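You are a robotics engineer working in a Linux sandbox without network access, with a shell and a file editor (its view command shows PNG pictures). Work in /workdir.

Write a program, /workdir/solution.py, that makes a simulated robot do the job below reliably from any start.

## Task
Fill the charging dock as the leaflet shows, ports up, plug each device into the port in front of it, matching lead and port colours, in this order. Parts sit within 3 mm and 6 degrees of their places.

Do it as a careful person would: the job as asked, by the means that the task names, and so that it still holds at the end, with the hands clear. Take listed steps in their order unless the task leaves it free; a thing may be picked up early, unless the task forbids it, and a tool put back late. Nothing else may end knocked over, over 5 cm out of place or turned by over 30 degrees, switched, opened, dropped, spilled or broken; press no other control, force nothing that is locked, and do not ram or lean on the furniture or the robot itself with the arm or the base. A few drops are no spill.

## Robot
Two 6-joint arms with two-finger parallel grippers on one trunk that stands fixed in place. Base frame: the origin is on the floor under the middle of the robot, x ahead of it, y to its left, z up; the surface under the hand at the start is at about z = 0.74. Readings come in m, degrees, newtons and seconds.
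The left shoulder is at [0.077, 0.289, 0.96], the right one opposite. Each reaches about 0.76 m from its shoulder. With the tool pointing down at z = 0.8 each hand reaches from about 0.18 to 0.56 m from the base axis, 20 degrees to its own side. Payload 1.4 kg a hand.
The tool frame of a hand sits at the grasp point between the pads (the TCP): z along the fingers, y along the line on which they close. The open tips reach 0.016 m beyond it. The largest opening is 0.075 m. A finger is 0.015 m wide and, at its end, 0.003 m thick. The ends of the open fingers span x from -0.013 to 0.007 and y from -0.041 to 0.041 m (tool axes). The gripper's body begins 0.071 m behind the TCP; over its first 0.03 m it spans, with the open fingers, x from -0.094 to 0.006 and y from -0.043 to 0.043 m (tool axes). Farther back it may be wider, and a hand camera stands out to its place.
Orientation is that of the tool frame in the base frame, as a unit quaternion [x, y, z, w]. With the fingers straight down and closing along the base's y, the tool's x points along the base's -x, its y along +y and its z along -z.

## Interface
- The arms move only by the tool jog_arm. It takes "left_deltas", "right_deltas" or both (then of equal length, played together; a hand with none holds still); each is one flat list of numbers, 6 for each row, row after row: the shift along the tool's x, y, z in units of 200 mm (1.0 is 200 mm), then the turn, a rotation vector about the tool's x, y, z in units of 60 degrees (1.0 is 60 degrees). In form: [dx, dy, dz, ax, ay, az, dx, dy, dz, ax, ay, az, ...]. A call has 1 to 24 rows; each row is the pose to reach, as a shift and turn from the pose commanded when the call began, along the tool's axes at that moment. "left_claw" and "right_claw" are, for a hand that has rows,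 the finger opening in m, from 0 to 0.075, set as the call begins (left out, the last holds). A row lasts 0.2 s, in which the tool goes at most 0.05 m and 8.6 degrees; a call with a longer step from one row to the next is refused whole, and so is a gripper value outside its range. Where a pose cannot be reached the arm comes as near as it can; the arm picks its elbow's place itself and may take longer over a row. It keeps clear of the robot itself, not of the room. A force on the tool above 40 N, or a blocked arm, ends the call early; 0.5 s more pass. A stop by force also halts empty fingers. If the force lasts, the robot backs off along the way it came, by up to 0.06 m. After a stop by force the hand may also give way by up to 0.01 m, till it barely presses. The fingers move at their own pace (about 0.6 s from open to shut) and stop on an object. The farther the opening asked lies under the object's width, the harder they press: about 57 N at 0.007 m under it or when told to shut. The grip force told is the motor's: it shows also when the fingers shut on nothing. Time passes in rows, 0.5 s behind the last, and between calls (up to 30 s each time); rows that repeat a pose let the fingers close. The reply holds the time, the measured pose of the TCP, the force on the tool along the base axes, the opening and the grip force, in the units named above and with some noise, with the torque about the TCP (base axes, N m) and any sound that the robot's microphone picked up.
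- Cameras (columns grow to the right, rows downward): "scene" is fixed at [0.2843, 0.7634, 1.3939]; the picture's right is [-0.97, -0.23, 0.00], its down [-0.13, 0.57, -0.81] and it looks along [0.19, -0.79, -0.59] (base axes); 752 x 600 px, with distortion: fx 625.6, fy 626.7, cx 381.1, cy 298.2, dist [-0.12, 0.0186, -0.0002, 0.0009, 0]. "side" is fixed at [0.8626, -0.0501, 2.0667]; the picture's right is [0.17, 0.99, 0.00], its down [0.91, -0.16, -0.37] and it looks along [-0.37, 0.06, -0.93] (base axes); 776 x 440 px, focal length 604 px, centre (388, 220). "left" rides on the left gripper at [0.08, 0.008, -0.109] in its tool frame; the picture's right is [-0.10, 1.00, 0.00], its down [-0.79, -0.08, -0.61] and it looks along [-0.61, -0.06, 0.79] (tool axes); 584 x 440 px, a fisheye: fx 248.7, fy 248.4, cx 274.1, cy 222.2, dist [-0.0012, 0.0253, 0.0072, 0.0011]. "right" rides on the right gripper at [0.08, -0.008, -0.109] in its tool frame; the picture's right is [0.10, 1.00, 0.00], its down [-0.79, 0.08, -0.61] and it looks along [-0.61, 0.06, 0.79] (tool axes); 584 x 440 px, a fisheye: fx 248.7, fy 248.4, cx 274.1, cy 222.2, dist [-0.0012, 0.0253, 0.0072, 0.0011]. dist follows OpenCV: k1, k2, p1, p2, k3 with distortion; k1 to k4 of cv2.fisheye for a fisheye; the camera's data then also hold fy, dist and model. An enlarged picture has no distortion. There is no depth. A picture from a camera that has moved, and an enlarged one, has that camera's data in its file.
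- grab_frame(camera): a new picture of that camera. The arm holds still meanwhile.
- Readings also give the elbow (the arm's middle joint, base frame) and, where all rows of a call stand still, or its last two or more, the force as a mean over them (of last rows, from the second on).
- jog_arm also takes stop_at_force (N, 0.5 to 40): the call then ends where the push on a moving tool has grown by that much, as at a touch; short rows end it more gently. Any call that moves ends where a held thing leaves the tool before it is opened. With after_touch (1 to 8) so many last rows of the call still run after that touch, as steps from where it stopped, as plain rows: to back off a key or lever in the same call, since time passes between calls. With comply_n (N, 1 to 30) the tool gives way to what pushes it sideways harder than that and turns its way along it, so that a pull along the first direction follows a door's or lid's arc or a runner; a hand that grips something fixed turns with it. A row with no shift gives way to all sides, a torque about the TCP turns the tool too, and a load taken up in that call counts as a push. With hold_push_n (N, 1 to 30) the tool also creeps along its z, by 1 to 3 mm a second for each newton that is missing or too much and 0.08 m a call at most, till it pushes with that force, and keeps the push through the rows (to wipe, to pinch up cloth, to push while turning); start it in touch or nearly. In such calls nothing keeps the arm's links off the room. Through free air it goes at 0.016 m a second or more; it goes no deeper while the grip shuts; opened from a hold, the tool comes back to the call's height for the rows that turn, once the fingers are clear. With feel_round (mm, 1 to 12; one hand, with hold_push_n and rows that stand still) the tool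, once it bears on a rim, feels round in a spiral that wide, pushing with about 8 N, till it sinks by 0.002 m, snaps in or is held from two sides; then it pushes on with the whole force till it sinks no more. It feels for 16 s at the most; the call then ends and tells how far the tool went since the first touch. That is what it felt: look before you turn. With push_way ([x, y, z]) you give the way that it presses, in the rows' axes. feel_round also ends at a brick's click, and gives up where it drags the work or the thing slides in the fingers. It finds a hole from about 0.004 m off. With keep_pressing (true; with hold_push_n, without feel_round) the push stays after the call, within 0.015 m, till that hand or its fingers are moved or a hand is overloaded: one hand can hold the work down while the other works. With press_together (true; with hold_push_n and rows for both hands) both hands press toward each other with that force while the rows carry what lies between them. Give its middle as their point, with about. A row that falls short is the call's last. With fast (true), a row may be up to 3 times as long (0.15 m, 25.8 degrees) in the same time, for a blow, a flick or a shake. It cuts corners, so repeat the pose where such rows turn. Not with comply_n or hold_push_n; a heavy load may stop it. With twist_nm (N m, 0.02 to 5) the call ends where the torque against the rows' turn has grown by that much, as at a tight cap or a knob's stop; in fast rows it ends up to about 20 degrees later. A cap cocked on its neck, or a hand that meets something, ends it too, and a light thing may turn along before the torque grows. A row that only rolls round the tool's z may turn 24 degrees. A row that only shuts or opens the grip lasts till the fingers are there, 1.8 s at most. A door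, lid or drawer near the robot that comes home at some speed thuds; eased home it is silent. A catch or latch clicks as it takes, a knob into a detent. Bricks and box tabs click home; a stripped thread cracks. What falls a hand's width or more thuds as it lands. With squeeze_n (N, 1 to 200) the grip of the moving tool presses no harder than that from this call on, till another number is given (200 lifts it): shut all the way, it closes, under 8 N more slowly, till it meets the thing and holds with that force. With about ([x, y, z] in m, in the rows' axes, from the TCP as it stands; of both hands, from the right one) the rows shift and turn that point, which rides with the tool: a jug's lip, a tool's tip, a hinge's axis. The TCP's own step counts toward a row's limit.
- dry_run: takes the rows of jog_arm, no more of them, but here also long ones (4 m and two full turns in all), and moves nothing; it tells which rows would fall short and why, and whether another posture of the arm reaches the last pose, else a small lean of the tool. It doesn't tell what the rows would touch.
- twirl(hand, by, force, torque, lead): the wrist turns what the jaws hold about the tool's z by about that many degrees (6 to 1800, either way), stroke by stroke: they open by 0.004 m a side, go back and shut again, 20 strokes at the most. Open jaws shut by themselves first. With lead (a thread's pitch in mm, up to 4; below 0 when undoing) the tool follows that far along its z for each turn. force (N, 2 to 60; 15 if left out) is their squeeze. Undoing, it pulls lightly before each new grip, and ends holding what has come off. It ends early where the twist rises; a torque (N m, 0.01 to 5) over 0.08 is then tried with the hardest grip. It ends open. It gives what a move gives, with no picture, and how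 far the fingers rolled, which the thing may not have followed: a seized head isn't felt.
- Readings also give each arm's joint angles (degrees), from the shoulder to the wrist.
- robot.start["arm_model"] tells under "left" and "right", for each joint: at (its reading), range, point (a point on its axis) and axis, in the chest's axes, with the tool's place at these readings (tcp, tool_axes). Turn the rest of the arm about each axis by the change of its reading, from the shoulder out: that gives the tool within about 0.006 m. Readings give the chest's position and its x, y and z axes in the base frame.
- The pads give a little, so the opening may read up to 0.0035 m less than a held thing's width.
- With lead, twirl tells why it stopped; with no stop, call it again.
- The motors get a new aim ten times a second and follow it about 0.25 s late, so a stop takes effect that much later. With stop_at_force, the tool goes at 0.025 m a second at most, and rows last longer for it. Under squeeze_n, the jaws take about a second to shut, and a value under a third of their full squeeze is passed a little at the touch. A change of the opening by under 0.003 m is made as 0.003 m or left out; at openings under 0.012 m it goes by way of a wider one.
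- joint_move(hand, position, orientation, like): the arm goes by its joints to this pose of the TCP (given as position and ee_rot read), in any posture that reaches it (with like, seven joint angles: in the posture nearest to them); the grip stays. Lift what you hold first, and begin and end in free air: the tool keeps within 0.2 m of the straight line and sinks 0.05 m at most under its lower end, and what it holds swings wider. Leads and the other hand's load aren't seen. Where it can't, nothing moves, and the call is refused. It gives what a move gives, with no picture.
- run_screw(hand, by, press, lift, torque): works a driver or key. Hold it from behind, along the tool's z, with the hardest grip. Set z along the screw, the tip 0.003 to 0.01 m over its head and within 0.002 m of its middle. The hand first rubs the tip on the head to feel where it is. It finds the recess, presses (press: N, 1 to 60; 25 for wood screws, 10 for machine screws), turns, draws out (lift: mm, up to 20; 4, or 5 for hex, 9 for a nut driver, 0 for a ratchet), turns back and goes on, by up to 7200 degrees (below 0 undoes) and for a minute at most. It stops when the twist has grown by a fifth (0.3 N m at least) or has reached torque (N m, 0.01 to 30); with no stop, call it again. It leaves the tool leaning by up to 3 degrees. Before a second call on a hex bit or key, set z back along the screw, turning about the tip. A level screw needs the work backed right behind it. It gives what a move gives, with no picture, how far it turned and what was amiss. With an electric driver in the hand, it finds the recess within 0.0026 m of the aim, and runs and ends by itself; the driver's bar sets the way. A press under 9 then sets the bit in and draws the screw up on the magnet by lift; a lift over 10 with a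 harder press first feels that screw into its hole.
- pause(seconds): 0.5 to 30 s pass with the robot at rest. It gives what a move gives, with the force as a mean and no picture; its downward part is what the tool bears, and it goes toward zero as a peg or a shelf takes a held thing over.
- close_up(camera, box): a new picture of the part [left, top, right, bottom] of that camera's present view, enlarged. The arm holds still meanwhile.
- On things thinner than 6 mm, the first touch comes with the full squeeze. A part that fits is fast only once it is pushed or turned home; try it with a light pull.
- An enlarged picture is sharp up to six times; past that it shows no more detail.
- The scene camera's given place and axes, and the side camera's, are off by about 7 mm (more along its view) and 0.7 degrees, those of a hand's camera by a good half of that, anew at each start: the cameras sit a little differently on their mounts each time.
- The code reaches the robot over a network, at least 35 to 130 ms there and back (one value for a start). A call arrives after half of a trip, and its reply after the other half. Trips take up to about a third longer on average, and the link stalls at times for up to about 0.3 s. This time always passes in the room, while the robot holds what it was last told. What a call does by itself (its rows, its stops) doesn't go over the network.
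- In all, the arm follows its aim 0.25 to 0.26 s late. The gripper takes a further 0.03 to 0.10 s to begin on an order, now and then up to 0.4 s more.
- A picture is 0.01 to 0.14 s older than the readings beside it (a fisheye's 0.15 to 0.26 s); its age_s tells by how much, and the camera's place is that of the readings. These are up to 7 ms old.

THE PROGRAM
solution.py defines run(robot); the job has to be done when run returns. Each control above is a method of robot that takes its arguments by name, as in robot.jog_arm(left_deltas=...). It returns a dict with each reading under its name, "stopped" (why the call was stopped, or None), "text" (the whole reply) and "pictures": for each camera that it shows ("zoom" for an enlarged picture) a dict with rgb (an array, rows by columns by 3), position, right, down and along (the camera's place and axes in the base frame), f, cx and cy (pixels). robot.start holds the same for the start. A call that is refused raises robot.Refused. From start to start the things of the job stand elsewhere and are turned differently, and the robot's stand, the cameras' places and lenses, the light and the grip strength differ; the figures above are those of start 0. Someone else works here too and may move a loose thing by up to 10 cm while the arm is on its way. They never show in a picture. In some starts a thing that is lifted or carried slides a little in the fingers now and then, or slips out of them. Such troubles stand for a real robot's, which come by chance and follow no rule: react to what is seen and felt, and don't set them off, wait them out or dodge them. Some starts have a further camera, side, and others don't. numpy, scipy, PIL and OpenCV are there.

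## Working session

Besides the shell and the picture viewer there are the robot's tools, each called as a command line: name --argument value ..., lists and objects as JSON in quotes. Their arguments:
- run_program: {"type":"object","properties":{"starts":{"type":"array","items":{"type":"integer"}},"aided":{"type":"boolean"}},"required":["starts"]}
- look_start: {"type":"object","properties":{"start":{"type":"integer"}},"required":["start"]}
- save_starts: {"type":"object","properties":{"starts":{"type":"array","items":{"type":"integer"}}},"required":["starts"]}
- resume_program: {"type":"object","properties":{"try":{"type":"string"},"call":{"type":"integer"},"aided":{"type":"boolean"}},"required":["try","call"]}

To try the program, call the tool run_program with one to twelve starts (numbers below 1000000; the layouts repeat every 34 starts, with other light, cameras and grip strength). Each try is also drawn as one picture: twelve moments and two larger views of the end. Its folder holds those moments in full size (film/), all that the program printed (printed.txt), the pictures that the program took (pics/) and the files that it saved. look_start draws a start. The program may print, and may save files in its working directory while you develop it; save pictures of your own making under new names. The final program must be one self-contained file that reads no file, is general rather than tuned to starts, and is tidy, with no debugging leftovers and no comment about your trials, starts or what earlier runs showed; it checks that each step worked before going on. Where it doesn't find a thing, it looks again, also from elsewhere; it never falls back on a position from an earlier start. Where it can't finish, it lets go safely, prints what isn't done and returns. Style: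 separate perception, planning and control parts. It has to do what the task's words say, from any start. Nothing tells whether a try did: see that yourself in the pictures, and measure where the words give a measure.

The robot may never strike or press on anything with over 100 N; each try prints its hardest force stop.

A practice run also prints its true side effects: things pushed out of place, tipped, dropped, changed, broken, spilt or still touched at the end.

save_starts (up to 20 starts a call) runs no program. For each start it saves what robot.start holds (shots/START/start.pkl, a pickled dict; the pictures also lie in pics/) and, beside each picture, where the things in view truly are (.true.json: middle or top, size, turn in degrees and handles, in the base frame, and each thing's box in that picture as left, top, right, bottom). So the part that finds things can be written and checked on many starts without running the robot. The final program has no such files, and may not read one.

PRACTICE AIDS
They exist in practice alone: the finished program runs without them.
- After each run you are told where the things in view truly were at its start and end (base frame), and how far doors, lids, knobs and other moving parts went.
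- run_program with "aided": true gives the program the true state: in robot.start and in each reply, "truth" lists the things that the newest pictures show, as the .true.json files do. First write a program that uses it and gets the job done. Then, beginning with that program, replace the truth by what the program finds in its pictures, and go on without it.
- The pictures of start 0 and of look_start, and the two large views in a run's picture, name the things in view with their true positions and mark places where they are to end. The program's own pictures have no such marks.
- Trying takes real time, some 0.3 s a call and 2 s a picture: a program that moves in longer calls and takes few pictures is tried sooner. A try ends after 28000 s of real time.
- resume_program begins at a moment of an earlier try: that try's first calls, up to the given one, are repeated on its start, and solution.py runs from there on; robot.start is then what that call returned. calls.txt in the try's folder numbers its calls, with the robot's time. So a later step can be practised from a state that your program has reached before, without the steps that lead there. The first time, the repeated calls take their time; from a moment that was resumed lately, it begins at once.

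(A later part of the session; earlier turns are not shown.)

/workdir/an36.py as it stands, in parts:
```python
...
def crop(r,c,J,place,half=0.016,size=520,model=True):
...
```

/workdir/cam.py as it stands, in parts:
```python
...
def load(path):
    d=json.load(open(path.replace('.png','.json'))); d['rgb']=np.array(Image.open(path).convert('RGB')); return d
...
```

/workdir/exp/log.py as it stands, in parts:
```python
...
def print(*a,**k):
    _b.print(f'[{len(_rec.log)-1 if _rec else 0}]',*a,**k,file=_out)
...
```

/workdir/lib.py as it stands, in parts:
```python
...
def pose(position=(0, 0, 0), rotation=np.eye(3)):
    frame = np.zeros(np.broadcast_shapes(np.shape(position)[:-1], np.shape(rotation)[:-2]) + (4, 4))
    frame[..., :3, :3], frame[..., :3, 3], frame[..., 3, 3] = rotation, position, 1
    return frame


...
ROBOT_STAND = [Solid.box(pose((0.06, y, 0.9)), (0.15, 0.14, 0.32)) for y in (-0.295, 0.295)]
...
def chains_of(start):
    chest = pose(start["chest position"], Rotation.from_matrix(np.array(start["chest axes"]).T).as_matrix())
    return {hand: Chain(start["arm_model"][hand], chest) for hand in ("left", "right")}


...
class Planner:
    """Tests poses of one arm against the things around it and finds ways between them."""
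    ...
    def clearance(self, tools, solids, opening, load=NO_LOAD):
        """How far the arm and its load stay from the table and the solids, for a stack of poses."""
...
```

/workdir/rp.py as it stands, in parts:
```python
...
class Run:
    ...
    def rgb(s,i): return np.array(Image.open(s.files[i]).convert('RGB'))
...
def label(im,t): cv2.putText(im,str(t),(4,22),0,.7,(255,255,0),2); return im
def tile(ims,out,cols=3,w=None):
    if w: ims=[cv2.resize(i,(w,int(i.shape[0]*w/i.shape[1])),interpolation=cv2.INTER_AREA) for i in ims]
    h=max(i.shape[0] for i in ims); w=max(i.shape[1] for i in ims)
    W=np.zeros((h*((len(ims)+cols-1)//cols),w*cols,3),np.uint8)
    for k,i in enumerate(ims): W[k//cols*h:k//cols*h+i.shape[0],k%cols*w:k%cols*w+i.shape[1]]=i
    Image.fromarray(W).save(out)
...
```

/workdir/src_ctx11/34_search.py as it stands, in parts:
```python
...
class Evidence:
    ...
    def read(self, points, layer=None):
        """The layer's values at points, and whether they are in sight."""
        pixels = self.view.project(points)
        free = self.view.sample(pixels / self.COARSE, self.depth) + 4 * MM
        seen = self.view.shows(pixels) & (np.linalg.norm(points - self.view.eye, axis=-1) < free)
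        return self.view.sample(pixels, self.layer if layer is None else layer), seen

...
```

```bash
cd /workdir && cat > an55.py <<'E'
import sys,glob,pickle,re,numpy as np
ok=[];bad=[]
for d in sorted(glob.glob('runs/02*')):
    try: log=pickle.load(open(d+'/log.pkl','rb'))[0]
    except Exception as e: continue
    for i,(n,k,r) in enumerate(log):
        if n=='jog_arm' and 'text' in r:
            h='left' if 'left_deltas' in k else 'right'
            row=[h=='left']+list(r[h+'_joint angles'])+list(np.array(r[h+'_position'])*1000)
            (bad if "robot's body" in r['text'] else ok).append(row)
        elif n not in('jog_arm','start') and r.get('heard'): print('heard in',n,r['heard'])
ok=np.array(ok);bad=np.array(bad); np.set_printoptions(suppress=True,precision=0,linewidth=200)
print(bad)
print('yaw'); a=ok[ok[:,1]>62]; print(len(a)); print(a[np.argsort(-a[:,1])][::max(1,len(a)//25)])
print('elbow'); a=ok[ok[:,4]>132]; print(len(a)); print(a[np.argsort(-a[:,4])][::max(1,len(a)//25)])
print(log[0][2]['arm_model']['left']['range'])
E
python3 an55.py
```

```text
[[   0.  -19.  -48.    0.  136.   72.   76.   10.  175. -290.  972.]
 [   0.  -10.  -35.    0.  146.   38.   99.   21.  264. -345.  919.]
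 [   0.  -19.  -40.    0.  134.   74.   79.   -0.  173. -306.  965.]
 [   0.    8.  -11.    0.  142.   66.   97.   85.  173. -258.  869.]
 [   1.   70.   79.    0.   22.   68.   69.  -71.  237. -235.  780.]
 [   1.   70.   78.    0.   25.   67.   69.  -72.  235. -234.  782.]
 [   1.   70.   75.    0.   29.   65.   69.  -71.  233. -232.  784.]
 [   0.   37.   23.    0.  139.  -29.  123.   28.  418. -122.  805.]
 [   0.   39.   28.    0.  144.  -47.  127.   27.  423. -117.  806.]
 [   0.   39.   27.    0.  143.  -46.  127.   27.  422. -116.  806.]
 [   1.   72.   57.    0.   69.   18.  129.   45.  318. -226.  815.]]
yaw
278
[[   0.   90.  -26.    0.  128.   57.  117.    3.  134. -104.  982.]
 [   0.   77.  -17.    0.  127.   64.  123.   26.  174. -142.  960.]
 [   0.   72.   13.    0.  106.   44.  122.   13.  240.    3.  929.]
 [   0.   71.   64.    0.   51.   48.  140.   72.  338.  191.  818.]
 [   0.   70.  -36.    0.  129.   59.  110.    8.  170. -145.  996.]
 [   1.   70.   63.    0.   70.   52.  122.  -82.  335.  -81.  766.]
 [   1.   69.   70.    0.   45.   41.  117.   48.  316. -230.  775.]
 [   0.   68.   -6.    0.  113.   65.  108.   99.  175.  -38.  966.]
 [   0.   68.    3.    0.  107.   71.  119.   96.  207.  -55.  955.]
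 [   1.   67.   50.    0.   76.   39.   71.  -58.  239. -166.  795.]
 [   0.   66.   67.    0.   40.   50.   56.  -62.  241.  260.  826.]
 [   0.   66.   44.    0.   59.   81.  107.  -48.  302.   42.  938.]
 [   0.   65.   20.    0.  101.   63.  116.  106.  236.    1.  892.]
 [   0.   65.   42.    0.   76.   74.  108.   32.  237.   10.  866.]
 [   0.   65.   14.    0.  109.   63.  120.  107.  234.  -36.  896.]
 [   0.   65.   -7.    0.  122.   40.   67.  -56.  166.   -1.  946.]
 [   0.   64.   28.    0.   87.   54.  100.  -40.  286.   37.  906.]
 [   0.   64.   30.    0.   98.   40.   94.  -49.  277.   43.  846.]
 [   1.   64.   63.    0.   51.   63.   66.  -85.  260. -170.  788.]
 [   1.   64.   63.    0.   50.   64.   66.  -85.  264. -170.  793.]
 [   0.   63.   64.    0.   42.   37.   84.   -3.  326.  258.  846.]
 [   0.   63.   33.    0.   68.   63.   95.  -41.  302.   78.  957.]
 [   1.   63.   58.    0.   67.   57.   67.  -97.  256. -136.  765.]
 [   0.   63.  -49.    0.  138.   60.   99.  -24.  168. -186.  976.]
 [   0.   62.   -5.    0.  109.   78.  113.   98.  198.  -92.  978.]
 [   1.   62.   -6.    0.  131.   22.  140.  102.  313.   34.  956.]]
elbow
2393
[[   0.  -15.   23.    0.  163.  -12.   60.  105.  274. -234.  760.]
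 [   1.   10.    6.    0.  155.  -24.   96.    5.  373.  261.  804.]
 [   0.   39.   32.    0.  152.  -71.  127.   19.  414. -124.  815.]
 [   0.   14.   20.    0.  150.  -37.   98.    8.  416. -230.  787.]
 [   0.   27.   20.    0.  148.  -39.  114.   18.  418. -180.  801.]
 [   0.   26.   17.    0.  146.  -33.  110.   17.  418. -177.  810.]
 [   0.   -1.  -20.    0.  145.   55.   52.  -89.  224. -233.  886.]
 [   0.   25.   34.    0.  144.  -64.  114.    7.  475. -171.  808.]
 [   0.   38.   25.    0.  143.  -40.  126.   26.  418. -121.  808.]
 [   0.   38.   26.    0.  142.  -36.  125.   28.  412. -123.  795.]
 [   0.   18.   -1.    0.  141.   16.   69.  -62.  336. -183.  845.]
 [   0.   19.   -8.    0.  140.   37.   51.  -68.  256. -156.  875.]
 [   0.   38.   24.    0.  139.  -28.  123.   29.  410. -123.  794.]
 [   0.   18.   21.    0.  139.   19.   89.  -24.  272. -246.  754.]
 [   0.   37.   24.    0.  138.  -28.  124.   28.  418. -121.  805.]
 [   1.   26.  -14.    0.  138.    2.   37.  -44.  309.   49.  990.]
 [   0.   10.  -18.    0.  137.   16.   68.  -23.  367. -203.  947.]
 [   0.   11.  -22.    0.  137.   62.   57.  -82.  223. -212.  921.]
 [   1.   11.   13.    0.  136.   11.   91.   -0.  356.  244.  798.]
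 [   1.   44.   26.    0.  135.  -30.  128.   28.  416.   76.  811.]
 [   1.  -13.   21.    0.  134.  -12.   78.  -15.  436.  361.  790.]
 [   0.   45.   28.    0.  134.  -26.  126.   30.  403.  -68.  797.]
 [   0.   42.   -6.    0.  133.   44.   96.  -26.  248. -180.  881.]
 [   0.   30.   18.    0.  133.  -33.  116.   17.  484. -124.  880.]
 [   0.   83.  -35.    0.  132.   61.  117.    6.  150. -150.  979.]
 [   0.   13.   18.    0.  132.  -24.   98.   12.  493. -211.  850.]]
[[-148.0, 173.0], [-88.0, 118.0], [0.0, 0.0], [2.0, 175.0], [-88.0, 88.0], [2.0, 178.0], [-118.0, 118.0]]
```

```bash
cd /workdir && cat an22.py | head -40; cat rp.py | head -60; cat > an56.py <<'E'
import sys,glob,pickle,re,numpy as np
from lib import *
rows=[]
for d in sorted(glob.glob('runs/02[4-8]*')):
    try: log=pickle.load(open(d+'/log.pkl','rb'))[0]
    except Exception as e: continue
    if 'arm_model' not in log[0][2]: continue
    ch=chains_of(log[0][2])
    for h in ch:
        rs=[(i,r) for i,(n,k,r) in enumerate(log) if n=='jog_arm' and 'text' in r and h+'_deltas' in k]
        if not rs: continue
        T=np.array([pose(r[h+'_position'],Rotation.from_quat(r[h+'_ee_rot']).as_matrix()) for i,r in rs])
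        pl=Planner(ch[h],None); pl.MARGIN=0.05
        import lib; z=lib.TABLE_Z; lib.TABLE_Z=0
        c=np.array([pl.clearance(T,[s],0.02) for s in ROBOT_STAND]).T; lib.TABLE_Z=z
        for (i,r),cc in zip(rs,c): rows.append([int(d[-2:].strip('t')),i,"robot's body" in r['text'],h=='left',*cc*1000,*np.array(r[h+'_position'])*1000,*r[h+'_joint angles']])
a=np.array(rows); np.set_printoptions(suppress=True,precision=0,linewidth=200)
print(a[a[:,2]==1])
b=a[a[:,2]==0]
for k in (4,5,6):
    print(k,[(t,(b[:,k]<t).sum()) for t in (0,5,10,15,20,30)]); print(b[np.argsort(b[:,k])][:12:2])
E
python3 an56.py
```

```text
import sys,pickle,time
from rp import *
import lib
from lib import *
exec(open('exp/snap.py').read())
def job_at(r,call=None):
    sn=pickle.load(open(r.d+'/snaps.pkl','rb')); k=max(c for c in sn if call is None or c<=call) if call is None or any(c<=call for c in sn) else min(sn)
    J=load_job(sn[k],None,vars(lib))
    if J.scene.bare.shape!=J.scene.cells.shape[:2]: J.scene.bare=np.zeros(J.scene.cells.shape[:2],bool)
    for a in J.arms:
        if not hasattr(a,'partner'): a.partner,a.snapped=J.arms[a is J.arms[0]],False
        if not hasattr(a,'heard'):
            a.heard=set()
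            for p in J.scene.plugs: p.snapped=bool(p.depth)
    return J
if __name__=='__main__':
    r=Run('018_start4'); J=job_at(r)
    ks=[k for k in r.files if r.log[k][0]=='grab_frame' and 45<k<73]
    views=[r.view(k) for k in ks]; print(ks)
    part=J.scene.devices[1]; part.frame=None
    ev=J.eyes.evidence(views,part); shape=part.shape
    corners = (*TABLE_AREA[0], TABLE_Z + 3 * MM), (*TABLE_AREA[1], TABLE_Z + shape.size[2])
    print(blobs(shape,ev,*corners,20)*1000)
    for st,tb in ((STANDING,False),(LYING,True)):
        for sc,f,flat in search(shape,ev,*corners,st,tb):
            t=time.time()
            fit=fit_part(views,shape,f,pose(apply(f,shape.body.centre)),spreads([8,8,1],[.5,.5,10]),J.scene.solids(part),WIDE_REACHES[:4])
            print(round(sc,2),flat,apply(f,shape.body.centre)*1000,round(fit.support,2),fit.count,apply(fit.frame,shape.body.centre)*1000,round(time.time()-t,1))
import pickle,glob,json,numpy as np,cv2
from PIL import Image
import lib
np.set_printoptions(linewidth=200,suppress=True,precision=2)
U=np.r_[[1000]*3,[57.3]*3]; lib.U=U
class Run:
    def __init__(s,d):
        s.d=d=d if '/' in d else glob.glob(f'runs/{d}')[0]
        s.log,s.notes,s.views=pickle.load(open(f'{d}/log.pkl','rb'))
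        fs=sorted((f for f in glob.glob(f'{d}/pics/*.png') if not f.split('/')[-1].startswith('000_')),key=lambda f:int(f.split('/')[-1].split('_')[0]))
        ks=[k for k,l in enumerate(s.log) if k and l[2].get('pictures')]
        s.files=dict(zip(ks[::-1],fs[::-1])); s.seed=int(d.split('start')[-1].split('_')[0])
    def rgb(s,i): return np.array(Image.open(s.files[i]).convert('RGB'))
    def view(s,i):
        p=dict(list(s.log[i][2]['pictures'].values())[0]); p['rgb']=s.rgb(i)
        f,t,b=s.views[i]; v=lib.View(p,t); v.frame=f; v.blockers=[lib.Solid(*x) for x in b]; v.call=i; return v
    def tagged(s,*t): return [n for n in s.notes if n[:len(t)]==t]
def draw(v,pts,col=(0,255,0),im=None,r=0,k=1):
    if im is None: im=cv2.resize(v.rgb,None,fx=k,fy=k,interpolation=cv2.INTER_CUBIC) if k!=1 else v.rgb.copy()
    for u in (v.project(pts)+.5)*k-.5:
        if abs(u).max()<5000: cv2.circle(im,tuple(int(round(x*8)) for x in u),int(r*8)+6,col,-1,cv2.LINE_AA,3)
    return im
def label(im,t): cv2.putText(im,str(t),(4,22),0,.7,(255,255,0),2); return im
def tile(ims,out,cols=3,w=None):
    if w: ims=[cv2.resize(i,(w,int(i.shape[0]*w/i.shape[1])),interpolation=cv2.INTER_AREA) for i in ims]
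    h=max(i.shape[0] for i in ims); w=max(i.shape[1] for i in ims)
    W=np.zeros((h*((len(ims)+cols-1)//cols),w*cols,3),np.uint8)
    for k,i in enumerate(ims): W[k//cols*h:k//cols*h+i.shape[0],k%cols*w:k%cols*w+i.shape[1]]=i
    Image.fromarray(W).save(out)
def true_scene(seed,dock,off):
    from tr import truth
    from lib import Scene,flat_pose,inverse,RACK_SLOTS,resting,LYING,turn,Y
    S=Scene(); S.dock=dock; T=truth(seed)
    def fr(t): return flat_pose(t['centre'][0]+off[0],t['centre'][1]+off[1],t['foot_top_z'][0],t['yaw']+90)
    for p,n in zip(S.devices,('small phone','big battery pack','slim battery pack','pocket speaker')):
        if n in T: p.frame=fr(T[n])
    S.rack.frame=S.devices[0].frame@inverse(RACK_SLOTS[0])
    for p,F in zip(S.dividers,RACK_SLOTS[1:]): p.frame=S.rack.frame@F
    for p in S.wide_plugs+S.narrow_plugs:
        t=T.get(p.shape.name)
        if t: p.frame=resting(p.shape,LYING[0],np.array(t['centre'])+(*off,0),t['yaw']-90)@lib.pose((0,0,p.shape.body.centre[2]-p.shape.size[2]/2))
    return S
OFF={3:(.004,-.0046),5:(-.0038,.009),10:(0,-.013),13:(.009,-.002),14:(-.003,.0045),26:(.013,-.0087)}
[[  40.  515.    1.    0.  -28.  100.   53.  175. -290.  972.  -19.  -48.    0.  136.   72.   76.   10.]
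 [  40.  811.    1.    0.  -12.  100.   53.  264. -345.  919.  -10.  -35.    0.  146.   38.   99.   21.]
 [  40.  876.    1.    0.  -21.  100.   46.  173. -306.  965.  -19.  -40.    0.  134.   74.   79.   -0.]
 [  44. 1140.    1.    0.    9.  100.   -9.  173. -258.  869.    8.  -11.    0.  142.   66.   97.   85.]
 [  47.  736.    1.    1.   22.  100.   -8.  237. -235.  780.   70.   79.    0.   22.   68.   69.  -71.]
 [  47.  760.    1.    1.   20.  100.  -10.  235. -234.  782.   70.   78.    0.   25.   67.   69.  -72.]
 [  47.  783.    1.    1.   18.  100.  -12.  233. -232.  784.   70.   75.    0.   29.   65.   69.  -71.]
 [  48. 1353.    1.    1.   30.  100.   -9.  318. -226.  815.   72.   57.    0.   69.   18.  129.   45.]
 [  48.  975.    1.    0.   46.  100.   86.  418. -122.  805.   37.   23.    0.  139.  -29.  123.   28.]
 [  48. 1127.    1.    0.   39.  100.   55.  423. -117.  806.   39.   28.    0.  144.  -47.  127.   27.]
 [  48. 1128.    1.    0.   40.  100.   56.  422. -116.  806.   39.   27.    0.  143.  -46.  127.   27.]]
4 [(0, np.int64(78)), (5, np.int64(95)), (10, np.int64(127)), (15, np.int64(188)), (20, np.int64(262)), (30, np.int64(468))]
[[  35. 1070.    0.    0.  -40.  100.   59.  150. -150.  979.   83.  -35.    0.  132.   61.  117.    6.]
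 [  34.  840.    0.    0.  -40.  100.   48.  209. -271.  947.  -16.  -21.    0.  132.   68.   62.  -12.]
 [  46.  743.    0.    0.  -37.  100.   96.  226. -268.  991.  -10.  -40.    0.  132.   63.   66.  -10.]
 [  58. 1029.    0.    0.  -34.  100.   40.  162. -175.  960.   75.  -31.    0.  134.   64.  112.   -5.]
 [  35.  622.    0.    0.  -32.  100.   77.  170. -145.  996.   70.  -36.    0.  129.   59.  110.    8.]
 [  61.  537.    0.    0.  -31.  100.   77.  197. -234.  990.   11.  -54.    0.  136.   62.   85.   30.]]
5 [(0, np.int64(1)), (5, np.int64(3)), (10, np.int64(14)), (15, np.int64(41)), (20, np.int64(73)), (30, np.int64(123))]
[[  47.  929.    0.    1.  100.   -0.   79.  296.   47.  972.   22.   -5.    0.  158.  -57.   30.    1.]
 [  41. 1505.    0.    1.  100.    5.   76.  340.   16.  933.   32.    6.    0.  154.  -59.   46.  -35.]
 [  48. 1542.    0.    1.  100.    6.   97.  319.  -14.  962.   40.   -3.    0.  150.  -44.   57.  -34.]
 [  47.  932.    0.    1.  100.    7.   80.  300.   24.  969.   27.   -2.    0.  155.  -55.   36.    1.]
 [  45. 1069.    0.    1.  100.    7.   87.  311.   34.  968.   24.   -0.    0.  155.  -59.   35.    3.]
 [  34.  163.    0.    1.  100.    8.   24.  352.  261.  830.   10.   -6.    0.  157.  -14.   96.    5.]]
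6 [(0, np.int64(45)), (5, np.int64(75)), (10, np.int64(121)), (15, np.int64(180)), (20, np.int64(355)), (30, np.int64(710))]
[[  47.  780.    0.    1.   13.  100.  -12.  228. -233.  803.   70.   73.    0.   28.   67.   69.  -70.]
 [  47.  733.    0.    1.   14.  100.  -11.  228. -235.  805.   70.   73.    0.   28.   67.   69.  -69.]
 [  47.  757.    0.    1.   15.  100.   -9.  230. -234.  802.   70.   74.    0.   26.   68.   69.  -71.]
 [  47.  759.    0.    1.   21.  100.   -9.  236. -236.  794.   70.   80.    0.   18.   72.   69.  -72.]
 [  44. 1142.    0.    0.    8.  100.   -8.  173. -259.  903.    8.  -14.    0.  137.   75.   97.   85.]
 [  58.  956.    0.    1.   48.  100.   -5.  239. -165.  766.   67.   53.    0.   78.   34.   71.  -58.]]
```

```bash
cd /workdir && cat > an57.py <<'E'
import sys,glob,re
for d in sorted(glob.glob('runs/'+sys.argv[1])):
    L=open(d+'/out.txt').read().split('\n')
    for i,l in enumerate(L):
        if 'PICK' in l and 'plug' in l:
            j=i+1; s=[]
            name=l.split()[2][0]+l.split()[3][0]
            while j<len(L) and 'PICK' not in L[j] and len(s)<4:
                m=L[j]
                if 'measure' in m and not any(x.startswith('w') for x in s): s=[f"m{m.split('plug')[1].split('[')[0]}"]
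                elif 'gripped' in m: w=m.split(); s.append(f'w{float(w[2]):.1f}/{float(w[3]):.1f} F{float(re.findall(r"-?[0-9.]+",m)[-1]):.0f}')
                elif ' gauge' in m or 'offered' in m:
                    v=[float(x) for x in re.findall(r'-?[0-9.]+',m.split('[')[-1])]; sup=re.findall(r' (0\.\d+|1\.0) ',m)[0]
                    s.append(('g' if 'gauge' in m else 'o')+sup+str([round(x) for x in v]).replace(' ',''))
                elif 'SETBACK' in m: s.append('<'+m.split('SETBACK')[1][-28:]+'>'); break
                j+=1
            if len(s)>1: print(d[-2:],l.split()[0],name,*s)
E
python3 an57.py '028*' | grep ' n[rwby] ' | cut -c1-150
```

```text
36 [546] nr m 0.6 95 0.97  w7.0/7.5 F4 o0.64[1,-2,0,1,1,0] o0.68[0,0,0,2,0,0]
36 [614] nr m 0.67 98 1.0  w7.0/7.5 F6 g0.83[0,1,-2,4,0,2] g0.64[0,0,1,0,0,0]
36 [810] nw m 0.59 68 1.0  w7.0/7.5 F6 g0.64[0,0,-1,0,0,0] g0.73[0,6,0,9,0,1]
36 [963] nb m 0.68 108 0.92  w7.0/7.5 F9 o0.78[3,0,0,0,1,0] o0.76[-1,-1,0,0,-1,0]Traceback (most recent call last):
  File "/workdir/an57.py", line 10, in <module>
    if 'measure' in m and not any(x.startswith('w') for x in s): s=[f"m{m.split('plug')[1].split('[')[0]}"]
                                                                        ~~~~~~~~~~~~~~~^^^
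IndexError: list index out of range
```

```bash
cd /workdir && sed -i "s/if 'measure' in m and/if 'measure' in m and 'plug' in m and/" an57.py && python3 an57.py '028*' | grep ' n[rwby] ' | cut -c1-130
```

```text
36 [546] nr m 0.6 95 0.97  w7.0/7.5 F4 o0.64[1,-2,0,1,1,0] o0.68[0,0,0,2,0,0]
36 [614] nr m 0.67 98 1.0  w7.0/7.5 F6 g0.83[0,1,-2,4,0,2] g0.64[0,0,1,0,0,0]
36 [810] nw m 0.59 68 1.0  w7.0/7.5 F6 g0.64[0,0,-1,0,0,0] g0.73[0,6,0,9,0,1]
36 [963] nb m 0.68 108 0.92  w7.0/7.5 F9 o0.78[3,0,0,0,1,0] o0.76[-1,-1,0,0,-1,0]
36 [1163] ny m 0.73 111 0.95  <pose is now the measured one>
36 [1231] ny m 0.81 123 0.88  <pose is now the measured one>
36 [1251] ny m 0.74 112 0.95  <pose is now the measured one>
36 [1274] ny m 0.74 112 0.92  w7.0/7.5 F4 o0.77[1,-1,0,0,1,0] o0.91[1,1,0,0,0,0]
36 [1401] nr m 0.77 86 0.97  w7.0/7.5 F2 o0.73[-1,0,0,1,0,0] o0.77[1,-1,0,1,0,0]
37 [497] nr m 0.9 140 1.0  w11.5/12.9 F1 o0.71[0,-6,0,-3,2,0] o0.62[-1,1,-1,1,0,0]
37 [877] nb m 0.72 110 0.94  w7.0/7.5 F4 o0.74[3,-1,0,0,0,0] o0.93[0,-1,0,0,-1,0]
37 [1011] ny m 0.7 112 0.92  w7.0/7.5 F8 o0.72[1,0,0,0,1,0] o0.87[0,-1,0,0,-1,0]
37 [1068] nw m 0.62 96 1.0  w11.8/12.9 F2 <arrow white plug slipped out>
37 [1496] nw m 0.36 40 0.17  <ite plug is not where it was>
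38 [740] nw m 0.53 83 0.31  <ite plug is not where it was>
38 [781] nw m 0.45 71 0.41  <ite plug is not where it was>
38 [813] nw m 0.42 61 1.0  w11.8/7.5 F4 g0.82[5,0,5,-1,3,-1] g0.86[0,0,0,0,0,0]
38 [971] nb m 0.77 114 1.0  w12.2/12.9 F2 g0.8[0,0,1,0,0,0] g0.81[0,0,0,0,0,0]
38 [1100] ny m 0.82 120 1.0  w11.8/12.9 F9 g0.62[0,0,0,0,0,0] g0.79[0,0,0,0,0,0]
38 [1204] nr m 0.75 114 1.0  w6.7/7.5 F3 o0.55[0,-2,-1,-2,1,0] o0.68[0,0,2,2,4,-2]
38 [1263] nw m 0.82 127 1.0  w11.8/12.9 F2 o0.79[0,2,0,-2,2,0] o0.74[1,0,-1,1,1,0]
41 [901] nr m 0.82 127 1.0  w11.9/12.9 F1 o0.72[3,1,1,-2,0,1] o0.57[-1,-1,0,1,0,0]
41 [1083] nw m 0.69 107 1.0  w11.9/12.9 F0 o0.75[1,1,-1,2,1,1] o0.84[0,0,0,1,1,0]
41 [1228] nb m 0.82 111 1.0  w11.9/12.9 F2 <ace for the narrow blue plug>
41 [1255] nb m 0.68 91 1.0  w11.9/12.9 F2 <ace for the narrow blue plug>
41 [1387] ny m 0.57 89 1.0  w11.9/12.9 F1 <e for the narrow yellow plug>
41 [1417] ny m 0.74 114 1.0  w11.9/12.9 F8 o0.7[2,0,0,-1,0,-1] o0.71[0,-1,0,1,-1,1]
41 [1493] nb m 0.79 99 1.0  w11.9/12.9 F2 o0.62[1,0,0,-1,0,1] o0.62[0,0,0,1,1,0]
44 [463] nr m 0.75 120 0.91  w7.1/7.5 F5 o0.79[2,1,0,0,1,-1] o0.8[-1,-1,0,0,1,0]
44 [686] nw m 0.47 74 0.69  w6.9/7.5 F4 o0.53[1,0,0,0,0,-1] o0.72[0,0,0,0,0,0]
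44 [831] nb m 0.83 129 1.0  w13.9/12.9 F8 o0.44[0,-2,1,-1,0,0] o0.46[0,0,0,0,1,0]
44 [883] nb m 0.61 91 1.0  w8.2/7.5 F1 o0.5[3,0,0,0,1,1] o0.57[1,-3,0,0,0,-3]
44 [1037] ny m 0.65 91 1.0  w14.1/12.9 F3 g0.48[-2,-1,2,-1,14,0] g0.44[0,0,1,0,0,0]
44 [1096] ny m 0.72 104 1.0  w0.0/7.5 F10 <issed the narrow yellow plug>
44 [1155] nb m 0.8 115 1.0  w7.1/7.5 F1 g0.39[0,0,0,0,0,0] < in the hand as it should be>
44 [1196] nb m 0.73 106 1.0  w7.1/7.5 F9 g0.71[0,0,0,0,0,0] g0.86[0,3,1,1,0,2]
44 [1274] ny m 0.55 84 1.0  w8.2/7.5 F7 g0.76[-1,8,0,9,0,-2] g0.69[2,0,0,3,-1,0]
45 [537] nr m 0.63 100 0.92  w7.0/7.5 F7 o0.84[2,0,0,0,0,0] o0.76[-1,-1,0,0,0,0]
45 [682] nw m 0.42 67 0.84  w7.2/7.5 F5 o0.52[-2,-4,0,0,4,-1] o0.44[0,1,0,1,1,-1]
45 [741] nw m 0.61 83 1.0  w7.2/7.5 F0 g0.74[0,0,-1,9,0,0] g0.71[0,0,0,0,0,0]
45 [870] nb m 0.62 96 1.0  w12.0/12.9 F0 o0.71[0,0,-1,2,2,1] o0.86[0,0,-1,1,-1,-1]
45 [1054] ny m 0.77 120 1.0  w12.0/12.9 F5 o0.54[0,-2,0,0,0,-1] o0.68[-1,0,0,0,3,1]
47 [637] nr m 0.77 123 0.91  w7.0/7.5 F9 o0.73[3,-1,0,0,0,-1] o0.77[0,0,0,0,1,0]
47 [918] nb m 0.65 100 1.0  w12.1/12.9 F4 o0.66[1,-2,-1,2,1,0] o0.83[0,0,0,2,1,0]
48 [558] nr m 0.65 103 0.89  w7.0/7.5 F6 o0.76[3,0,0,0,1,0] o0.86[-1,-1,0,0,1,0]
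48 [757] nw m 0.48 76 0.66  w6.9/7.5 F6 o0.81[3,0,-1,-2,2,0] o0.91[0,1,0,0,1,0]
48 [1367] nb m 0.77 120 1.0  w11.8/12.9 F2 o0.72[2,-3,0,0,0,1] o0.71[-1,0,0,-1,0,0]
48 [1512] ny m 0.8 119 1.0  w6.8/7.5 F2 o0.55[5,-2,0,4,3,-2] o0.71[0,-1,1,1,1,2]
50 [534] nr m 0.59 84 1.0  w12.1/12.9 F3 g0.79[0,0,-1,0,0,0] g0.68[0,0,1,0,0,0]
50 [700] nw m 0.68 104 1.0  w13.7/12.9 F2 o0.35[-1,0,0,0,1,1] < in the hand as it should be>
50 [984] nb m 0.43 67 1.0  w12.1/12.9 F1 o0.72[0,1,0,1,-1,0] o0.56[0,0,1,-1,0,0]
50 [1207] ny m 0.74 106 1.0  w0.0/7.5 F26 <issed the narrow yellow plug>
50 [1230] ny m 0.67 104 1.0  w11.9/12.9 F1 o0.59[4,0,0,1,-2,1] o0.62[-2,-2,1,1,0,0]
50 [1371] nw m 0.47 69 1.0  w12.2/12.9 F5 g0.68[5,0,5,0,-13,0] g0.67[0,0,0,0,0,0]
50 [1423] nw m 0.84 125 1.0  w7.2/12.9 F4 g0.7[-1,7,3,13,1,-1] g0.66[0,-7,-2,-17,0,0]
51 [456] nr m 0.74 116 1.0  w12.0/12.9 F1 <lace for the narrow red plug>
51 [483] nr m 0.68 105 1.0  w11.8/12.9 F1 o0.67[0,-1,-1,-1,-3,0] o0.81[-1,0,0,-1,2,-1]
51 [781] nw m 0.62 98 0.64  w7.0/7.5 F5 o0.77[4,3,-1,-1,4,0] o0.71[0,-1,0,0,0,0]
51 [926] nb m 0.35 55 0.97  w6.7/7.5 F1 o0.92[4,2,0,3,0,4] o0.96[0,0,0,0,0,0]
52 [432] nr m 0.56 89 0.89  w7.0/7.5 F1 o0.8[2,0,0,0,0,-1] o0.83[-1,-2,0,0,0,0]
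52 [632] nw m 0.68 106 0.98  w14.1/12.9 F2 o0.37[-2,2,0,2,2,-1] < in the hand as it should be>
52 [672] nw m 0.56 87 1.0  w12.0/12.9 F2 o0.78[-1,6,-1,-2,0,0] o0.66[0,0,1,-2,-1,1]
52 [802] nb m 0.66 103 1.0  w12.1/12.9 F2 o0.71[0,1,-1,5,-2,0] o0.78[1,0,0,0,2,0]
52 [949] ny m 0.61 97 0.91  w7.0/7.5 F1 o0.77[1,1,0,0,0,-1] o0.87[0,-1,0,1,0,0]
52 [1003] nw m 0.59 92 1.0  w12.1/12.9 F1 o0.57[-1,1,0,0,0,-1] o0.6[0,0,0,0,0,0]
53 [552] nr m 0.57 89 1.0  w11.8/12.9 F1 o0.59[-2,-2,0,0,-3,-2] o0.44[0,0,0,-1,0,1]
53 [614] nr m 0.65 101 1.0  w13.7/12.9 F2 o0.59[0,-3,0,-5,0,-1] o0.67[0,0,0,0,0,1]
53 [765] nw m 0.52 82 0.84  w7.0/7.5 F6 o0.66[2,-1,1,4,-4,1] o0.77[0,0,0,-4,4,-1]
53 [976] nb m 0.86 122 1.0  w11.8/12.9 F2 g0.72[0,0,-1,0,0,0] g0.85[0,0,0,0,0,0]
53 [1102] nb m 0.87 129 1.0  w7.0/7.5 F1 g0.9[0,-3,0,7,-1,2] g0.62[0,0,0,0,0,1]
53 [1230] ny m 0.4 62 1.0  w11.8/7.5 F1 <e for the narrow yellow plug>
53 [1264] ny m 0.74 115 1.0  w11.8/12.9 F0 o0.52[1,0,0,0,0,0] o0.6[0,-1,0,2,-1,0]
```

```bash
cd /workdir && cat > fin.py <<'E'
"""fin.py PATTERN starts...: last film frames, cropped"""
import sys,glob
from PIL import Image,ImageDraw
ds=[d for s in sys.argv[2:] for d in glob.glob(f'runs/{sys.argv[1]}_start{s}')] or sorted(glob.glob(f'runs/{sys.argv[1]}_*'))
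cols=min(len(ds),4); W=Image.new('RGB',(400*cols,320*((len(ds)+cols-1)//cols)))
for k,d in enumerate(ds):
    im=Image.open(sorted(glob.glob(d+'/film/*.png'))[-1]).convert('RGB').crop((170,90,390,266)).resize((400,320),Image.LANCZOS)
    ImageDraw.Draw(im).text((4,4),d.split('start')[-1],fill=(255,255,0),font_size=20); W.paste(im,(k%cols*400,k//cols*320))
W.save('pics/a.png')
E
python3 fin.py 028 37 47 50 51; sed -n '/\[9[5-9][0-9]\]/,/\[1085\]/p' runs/028_start47/out.txt | grep -v -E 'home|press|align|anchor|socket|touch|gauge|side|dip|down' | head -40 | cut -c1-150;  grep -E '^\[(109|11[0-2])[0-9]\]' runs/028_start51/out.txt | cut -c1-150
```

```text
[973]   spot yellow [ 605.   -221.25  744.  ]
[977]   plug narrow yellow plug 1.59 [ 604.91 -199.31  746.47] [ 0.09 -1.    0.  ] 0.87
[977]   plug wide yellow plug 1.54 [ 568.28 -199.97  748.1 ] [ 0.05 -1.    0.  ] 0.87
[983] TUG 31 [ 597.66 -382.22  755.73] [ 15. -40.  -0.] 0.18340695819513825
[992]   pinched 0.0 46.6
[993]   lifted 0.0 46.9
[998]   laid 0.0 46.1
[1006]   spot yellow [ 216.36 -317.78  744.  ]
[1010]   spot yellow [ 178.86 -362.78  751.5 ]
[1014]   spot yellow [ 182.61 -400.28  800.25]
[1024]   spot yellow [ 422.93 -193.25  807.75]
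[1028]   spot yellow [ 224.18 -343.25  744.  ]
[1032]   spot yellow [ 460.43 -227.    770.25]
[1036]   plug wide yellow plug 1.02 [ 443.84 -199.64  758.98] [ 0.12 -0.04  0.99] -0.09
[1047]   spot yellow [ 518.75 -108.75  800.25]
[1051]   spot yellow [492.5  236.25 766.5 ]
[1057]   plug narrow yellow plug 1.01 [480.21 274.23 747.46] [ 0.06 -1.    0.  ] -0.5
[1064] NOTUG 0
[1064] PICK wide yellow plug 9.1 right [-17.76 -32.49  -0.  ] 0.016
[1067]   measure wide yellow plug 0.31 17 0.19 [-7.61 -0.06  0.17  8.53 11.81  8.3 ]
[1069]   measure wide yellow plug 0.4 21 0.48 [ -1.8   -3.8   -2.47   0.6   -6.91 -24.61]
[1071]   measure wide yellow plug 0.38 20 0.0 [-0.5  10.15  0.57  4.05  5.91  2.65]
[1073]   measure wide yellow plug 0.65 33 0.07 [ -7.96  -5.74  -2.07 -12.28 -11.17   5.28]
[1077]   measure wide yellow plug 0.33 20 0.0 [-7.16  0.26  3.36 23.63 25.14 -3.48]
[1079]   measure wide yellow plug 0.24 13 0.0 [ 4.1   0.01  1.21  4.05  5.31 -5.44]
[1081]   measure wide yellow plug 0.46 24 0.0 [-4.87  7.    2.12 23.17 24.22  7.26]
[1081] SETBACK the wide yellow plug is not where it was
[1083]   measure speaker 0.68 52 0.92 [-0.1   0.13 -0.2  -0.21 -0.17 -0.  ]
[1092]   spot yellow [ 238.86 -276.53  762.75]
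[1096]   spot yellow [ 280.11 -422.78  807.75]
[1101]   spot yellow [ 227.61 -242.78  792.75]
[1105]   spot yellow [ 332.61 -381.53  792.75]
[1116]   spot yellow [ 284.18 -152.    777.75]
[1120]   spot yellow [ 231.68 -155.75  789.  ]
[1124]   spot yellow [ 291.68 -155.75  744.  ]
[1139]   spot yellow [485. -45. 789.]
[1143]   spot yellow [511.25   7.5  792.75]
[1149]   spot yellow [406.25 -26.25 744.  ]
[1153]   spot yellow [492.5  236.25 766.5 ]
[1158]   plug narrow yellow plug 1.05 [480.86 226.77 747.46] [-0.  1.  0.] -0.5
[1091]   taken 1.1 16.8 [-0.4  0.8  1.1]
[1093] SETBACK the right hand missed the wide yellow plug
[1094] ASIDE wide yellow plug 1.6 [ 305.13 -202.3   742.5 ]
[1101]    anchor 0.58 43 [-0.17  2.33  2.73 -0.4   0.26  0.31]
[1101]   measure speaker 0.67 50 0.95 [-0.12 -0.19 -0.03 -1.2   0.91  0.05]
[1108]   spot yellow [ 434.76 -175.62  777.75]
[1112]   plug narrow yellow plug 1.23 [ 491.84 -190.46  745.28] [-0.82  0.05  0.57] 0.82
[1112]   plug wide yellow plug 1.16 [ 476.98 -186.69  744.5 ] [ 0.99 -0.11  0.  ] -1.0
[1118] NOTUG 0
[1124] NOTUG 0
[1124] SETBACK no way for the wide yellow plug
[1126]    anchor 0.57 66 [-0.12  0.75 -0.68  0.13 -0.07  0.17]
[1126]   measure speaker 0.89 71 0.88 [-0.02  0.25 -0.12  1.21 -1.32 -0.23]
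```

View /workdir/pics/a.png

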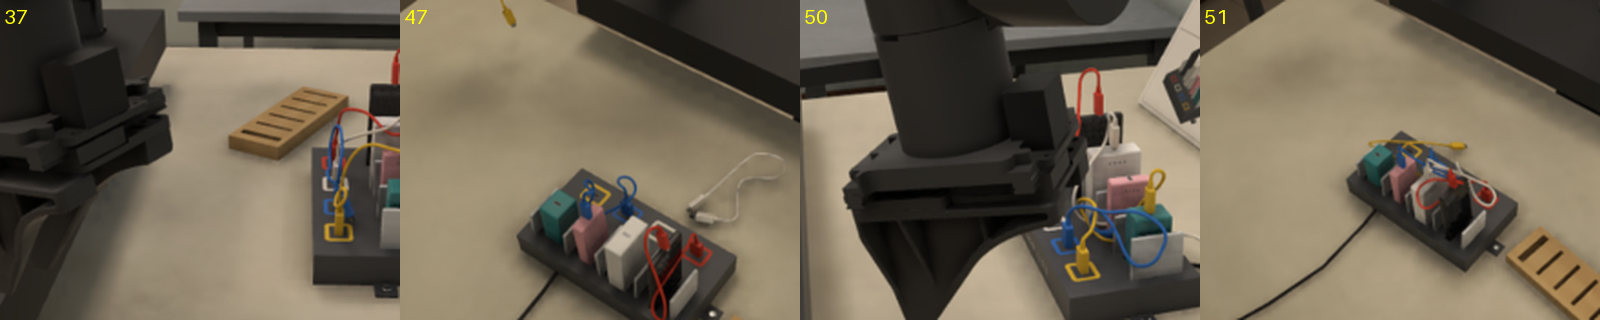

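```bash
cd /workdir && python3 - <<'E'
import glob
from PIL import Image
from rp import *
r=Run('028_start47'); ims=[np.array(Image.open(sorted(glob.glob('runs/028_start47/film/*.png'))[-1]).convert('RGB').crop((100,0,400,225)))]
ks=[k for k in r.files if 998<k<1012]; print(sorted(ks))
ims+=[label(r.rgb(k),k) for k in sorted(ks)[:2]]
r=Run('028_start50'); ks=sorted(k for k in r.files if 1380<k<1402); print(ks)
ims+=[np.array(Image.open(sorted(glob.glob('runs/028_start50/film/*.png'))[-1]).convert('RGB').crop((240,110,460,275)))]
ims+=[label(r.rgb(k),k) for k in ks[-3:-1]]
tile([cv2.resize(i,(480,360)) for i in ims],'pics/a.png',3)
E
grep -E '^\[(13[89]|140)[0-9]\]' runs/028_start50/out.txt | cut -c1-130 | head -30
```

```text
[1002, 1004, 1006, 1008, 1010]
[1391, 1392, 1393, 1395, 1396, 1401]
[1383]   gripped 12.200000000000001 12.9 [-1.5 -0.2  4.9]
[1384] PUT 0.6 True [504.5  -62.06 851.72]
[1387]   WATCH 36 14 [-0.25  0.85  0.46] 0.05
[1391]    socket 0.8 4 [-0.3 -0.1]
[1391]   gauge narrow white plug 1 0.68 54 0.0 [  4.98   0.43   4.53   0.35 -13.44  -0.29]
[1392]    socket 0.99 4 [1.86 0.37]
[1392]   side 0.45 33 [-1.43 -0.16  0.93 -0.3   3.84  0.09]
[1393]    socket 0.99 4 [ 0.46 -0.25]
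[1393]   side 0.16 14 [ 2.38  0.21 -0.79 -0.13  1.65  0.04]
[1393]   align [  5.23   0.23  13.97   0.03 -13.31  -0.49]
[1395]    socket 0.69 4 [-0.79  0.48]
[1395]   gauge narrow white plug 1 0.67 53 0.0 [-0.04  0.11  0.04  0.06  0.    0.01]
[1396]    socket 0.99 4 [1.8  0.35]
[1396]   side 0.64 23 [-3.   -0.19  1.98 -0.03 -0.69  0.09]
[1396]   align [-2.61 -0.55 12.5  -0.5  -0.96 -0.07]
[1398]   home [ 0.32 -0.87  6.57 -0.28 -0.25 -0.13] [6.4 3.7 0.4]
[1399]   home [-0.46  0.51  5.65 -0.21 -0.25  0.01] [2.2 0.7 1.7]
[1400]   home [-0.33 -0.04  4.22 -0.21 -0.39  0.01] [1.8 0.7 1.3]
[1401]    socket 0.4 4 [0.45 0.08]
[1401]    anchor 0.41 19 [-2.08  0.71  0.4  -0.07  0.06 -0.26]
[1401]   gauge narrow white plug 1 0.7 55 0.0 [-0.14 -0.14 -0.71 -0.05 -0.   -0.01]
[1401] SETBACK the port for the narrow white plug is not to be seen
[1402] PUT inf True [504.5  -62.06 851.72]
[1402] SETBACK no place for the narrow white plug
[1403] ASIDE narrow white plug 1.6 [ 337.94 -127.79  733.56]
```

View /workdir/pics/a.png

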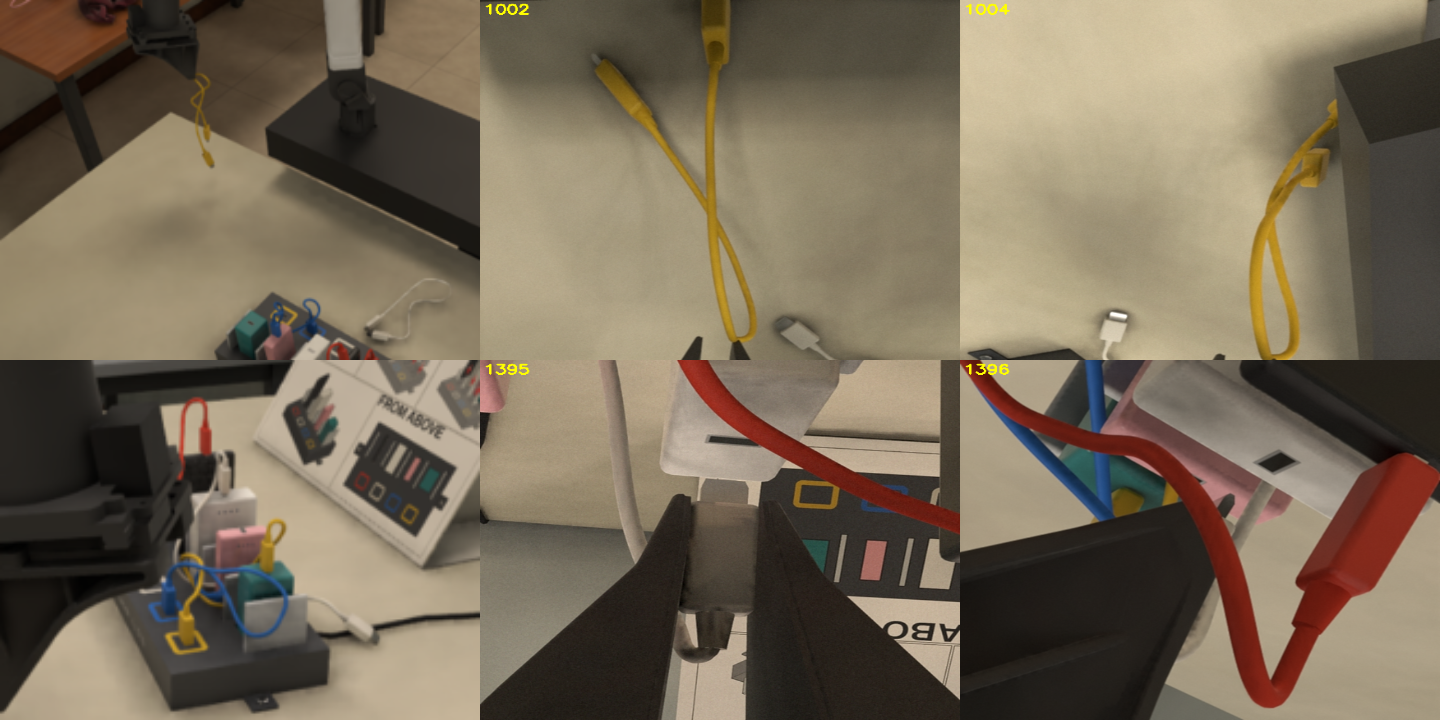

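```bash
cd /workdir && for d in runs/028* ; do echo -n "${d: -2}: "; grep -h -E 'pinched|laid' $d/out.txt | awk '{printf "%s%.1f/%.0f ", ($2=="laid")?"":"| ", $3, $4}'; echo; done; python3 - <<'E'
import pickle
log=pickle.load(open('/workdir/runs/028_start47/log.pkl','rb'))[0]
for i in (992,999,1000): print(log[i][1].get('right_claw'),log[i][2]['right_width'],log[i][2]['right_finger_force'], log[i][2]['text'][:200].split('\n')[0])
E
```

```text
36: | 1.6/58 1.6/58 | 0.0/46 0.0/46 | 1.0/58 1.0/58 | 0.0/44 0.0/45 | 1.3/58 1.0/58 
37: | 0.0/40 0.0/39 | 0.0/44 0.0/44 | 0.7/57 0.0/48 | 1.2/56 0.0/45 | 0.0/46 0.0/44 
38: | 1.5/53 1.1/53 | 0.7/53 0.0/41 | 1.5/53 1.5/53 | 0.7/53 0.0/45 | 1.5/53 0.7/53 | 0.0/42 0.0/41 
41: | 1.8/54 1.4/54 | 1.8/54 1.4/54 | 1.8/54 1.4/54 | 0.7/54 0.0/42 | 1.4/54 1.1/54 | 0.0/43 0.0/42 | 0.7/54 0.4/54 
44: | 0.8/60 0.4/60 | 0.0/47 0.0/47 | 1.1/60 0.8/59 | 0.0/47 0.0/46 | 0.0/53 
45: | 1.2/55 1.0/56 | 1.0/56 0.0/44 | 1.4/56 1.2/56 | 0.0/43 0.0/44 | 1.7/56 1.2/56 
47: | 1.2/59 0.8/59 | 0.0/46 0.0/46 | 1.2/58 0.8/60 | 0.0/47 0.0/46 | 1.2/59 0.4/59 | 2.3/60 2.3/59 
48: | 1.6/53 1.3/53 | 0.0/42 0.0/42 | 1.4/53 1.2/53 | 1.4/53 1.0/53 | 0.9/53 0.0/40 
50: | 1.4/54 0.7/53 | 1.1/54 1.1/53 | 0.5/52 0.5/53 | 1.6/53 1.4/53 | 0.0/41 0.0/41 | 1.6/53 1.6/53 | 1.8/53 1.3/53 
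51: | 1.1/57 0.6/55 | 0.0/45 0.0/45 | 0.6/57 0.6/57 | 3.1/15 3.1/15 
52: | 1.3/57 1.0/57 | 0.0/45 0.0/45 | 0.2/58 0.0/44 | 0.6/57 0.0/44 
53: | 1.5/60 1.5/60 | 1.9/60 0.0/52 | 0.0/47 0.0/47 | 0.0/47 0.0/47 | 0.4/60 0.4/60 
0.0012 0.0 46.6 t: 1822.4
0.013000000000000001 0.0129 0.0 t: 1845.3
None 0.0129 0.1 t: 1846.7
```

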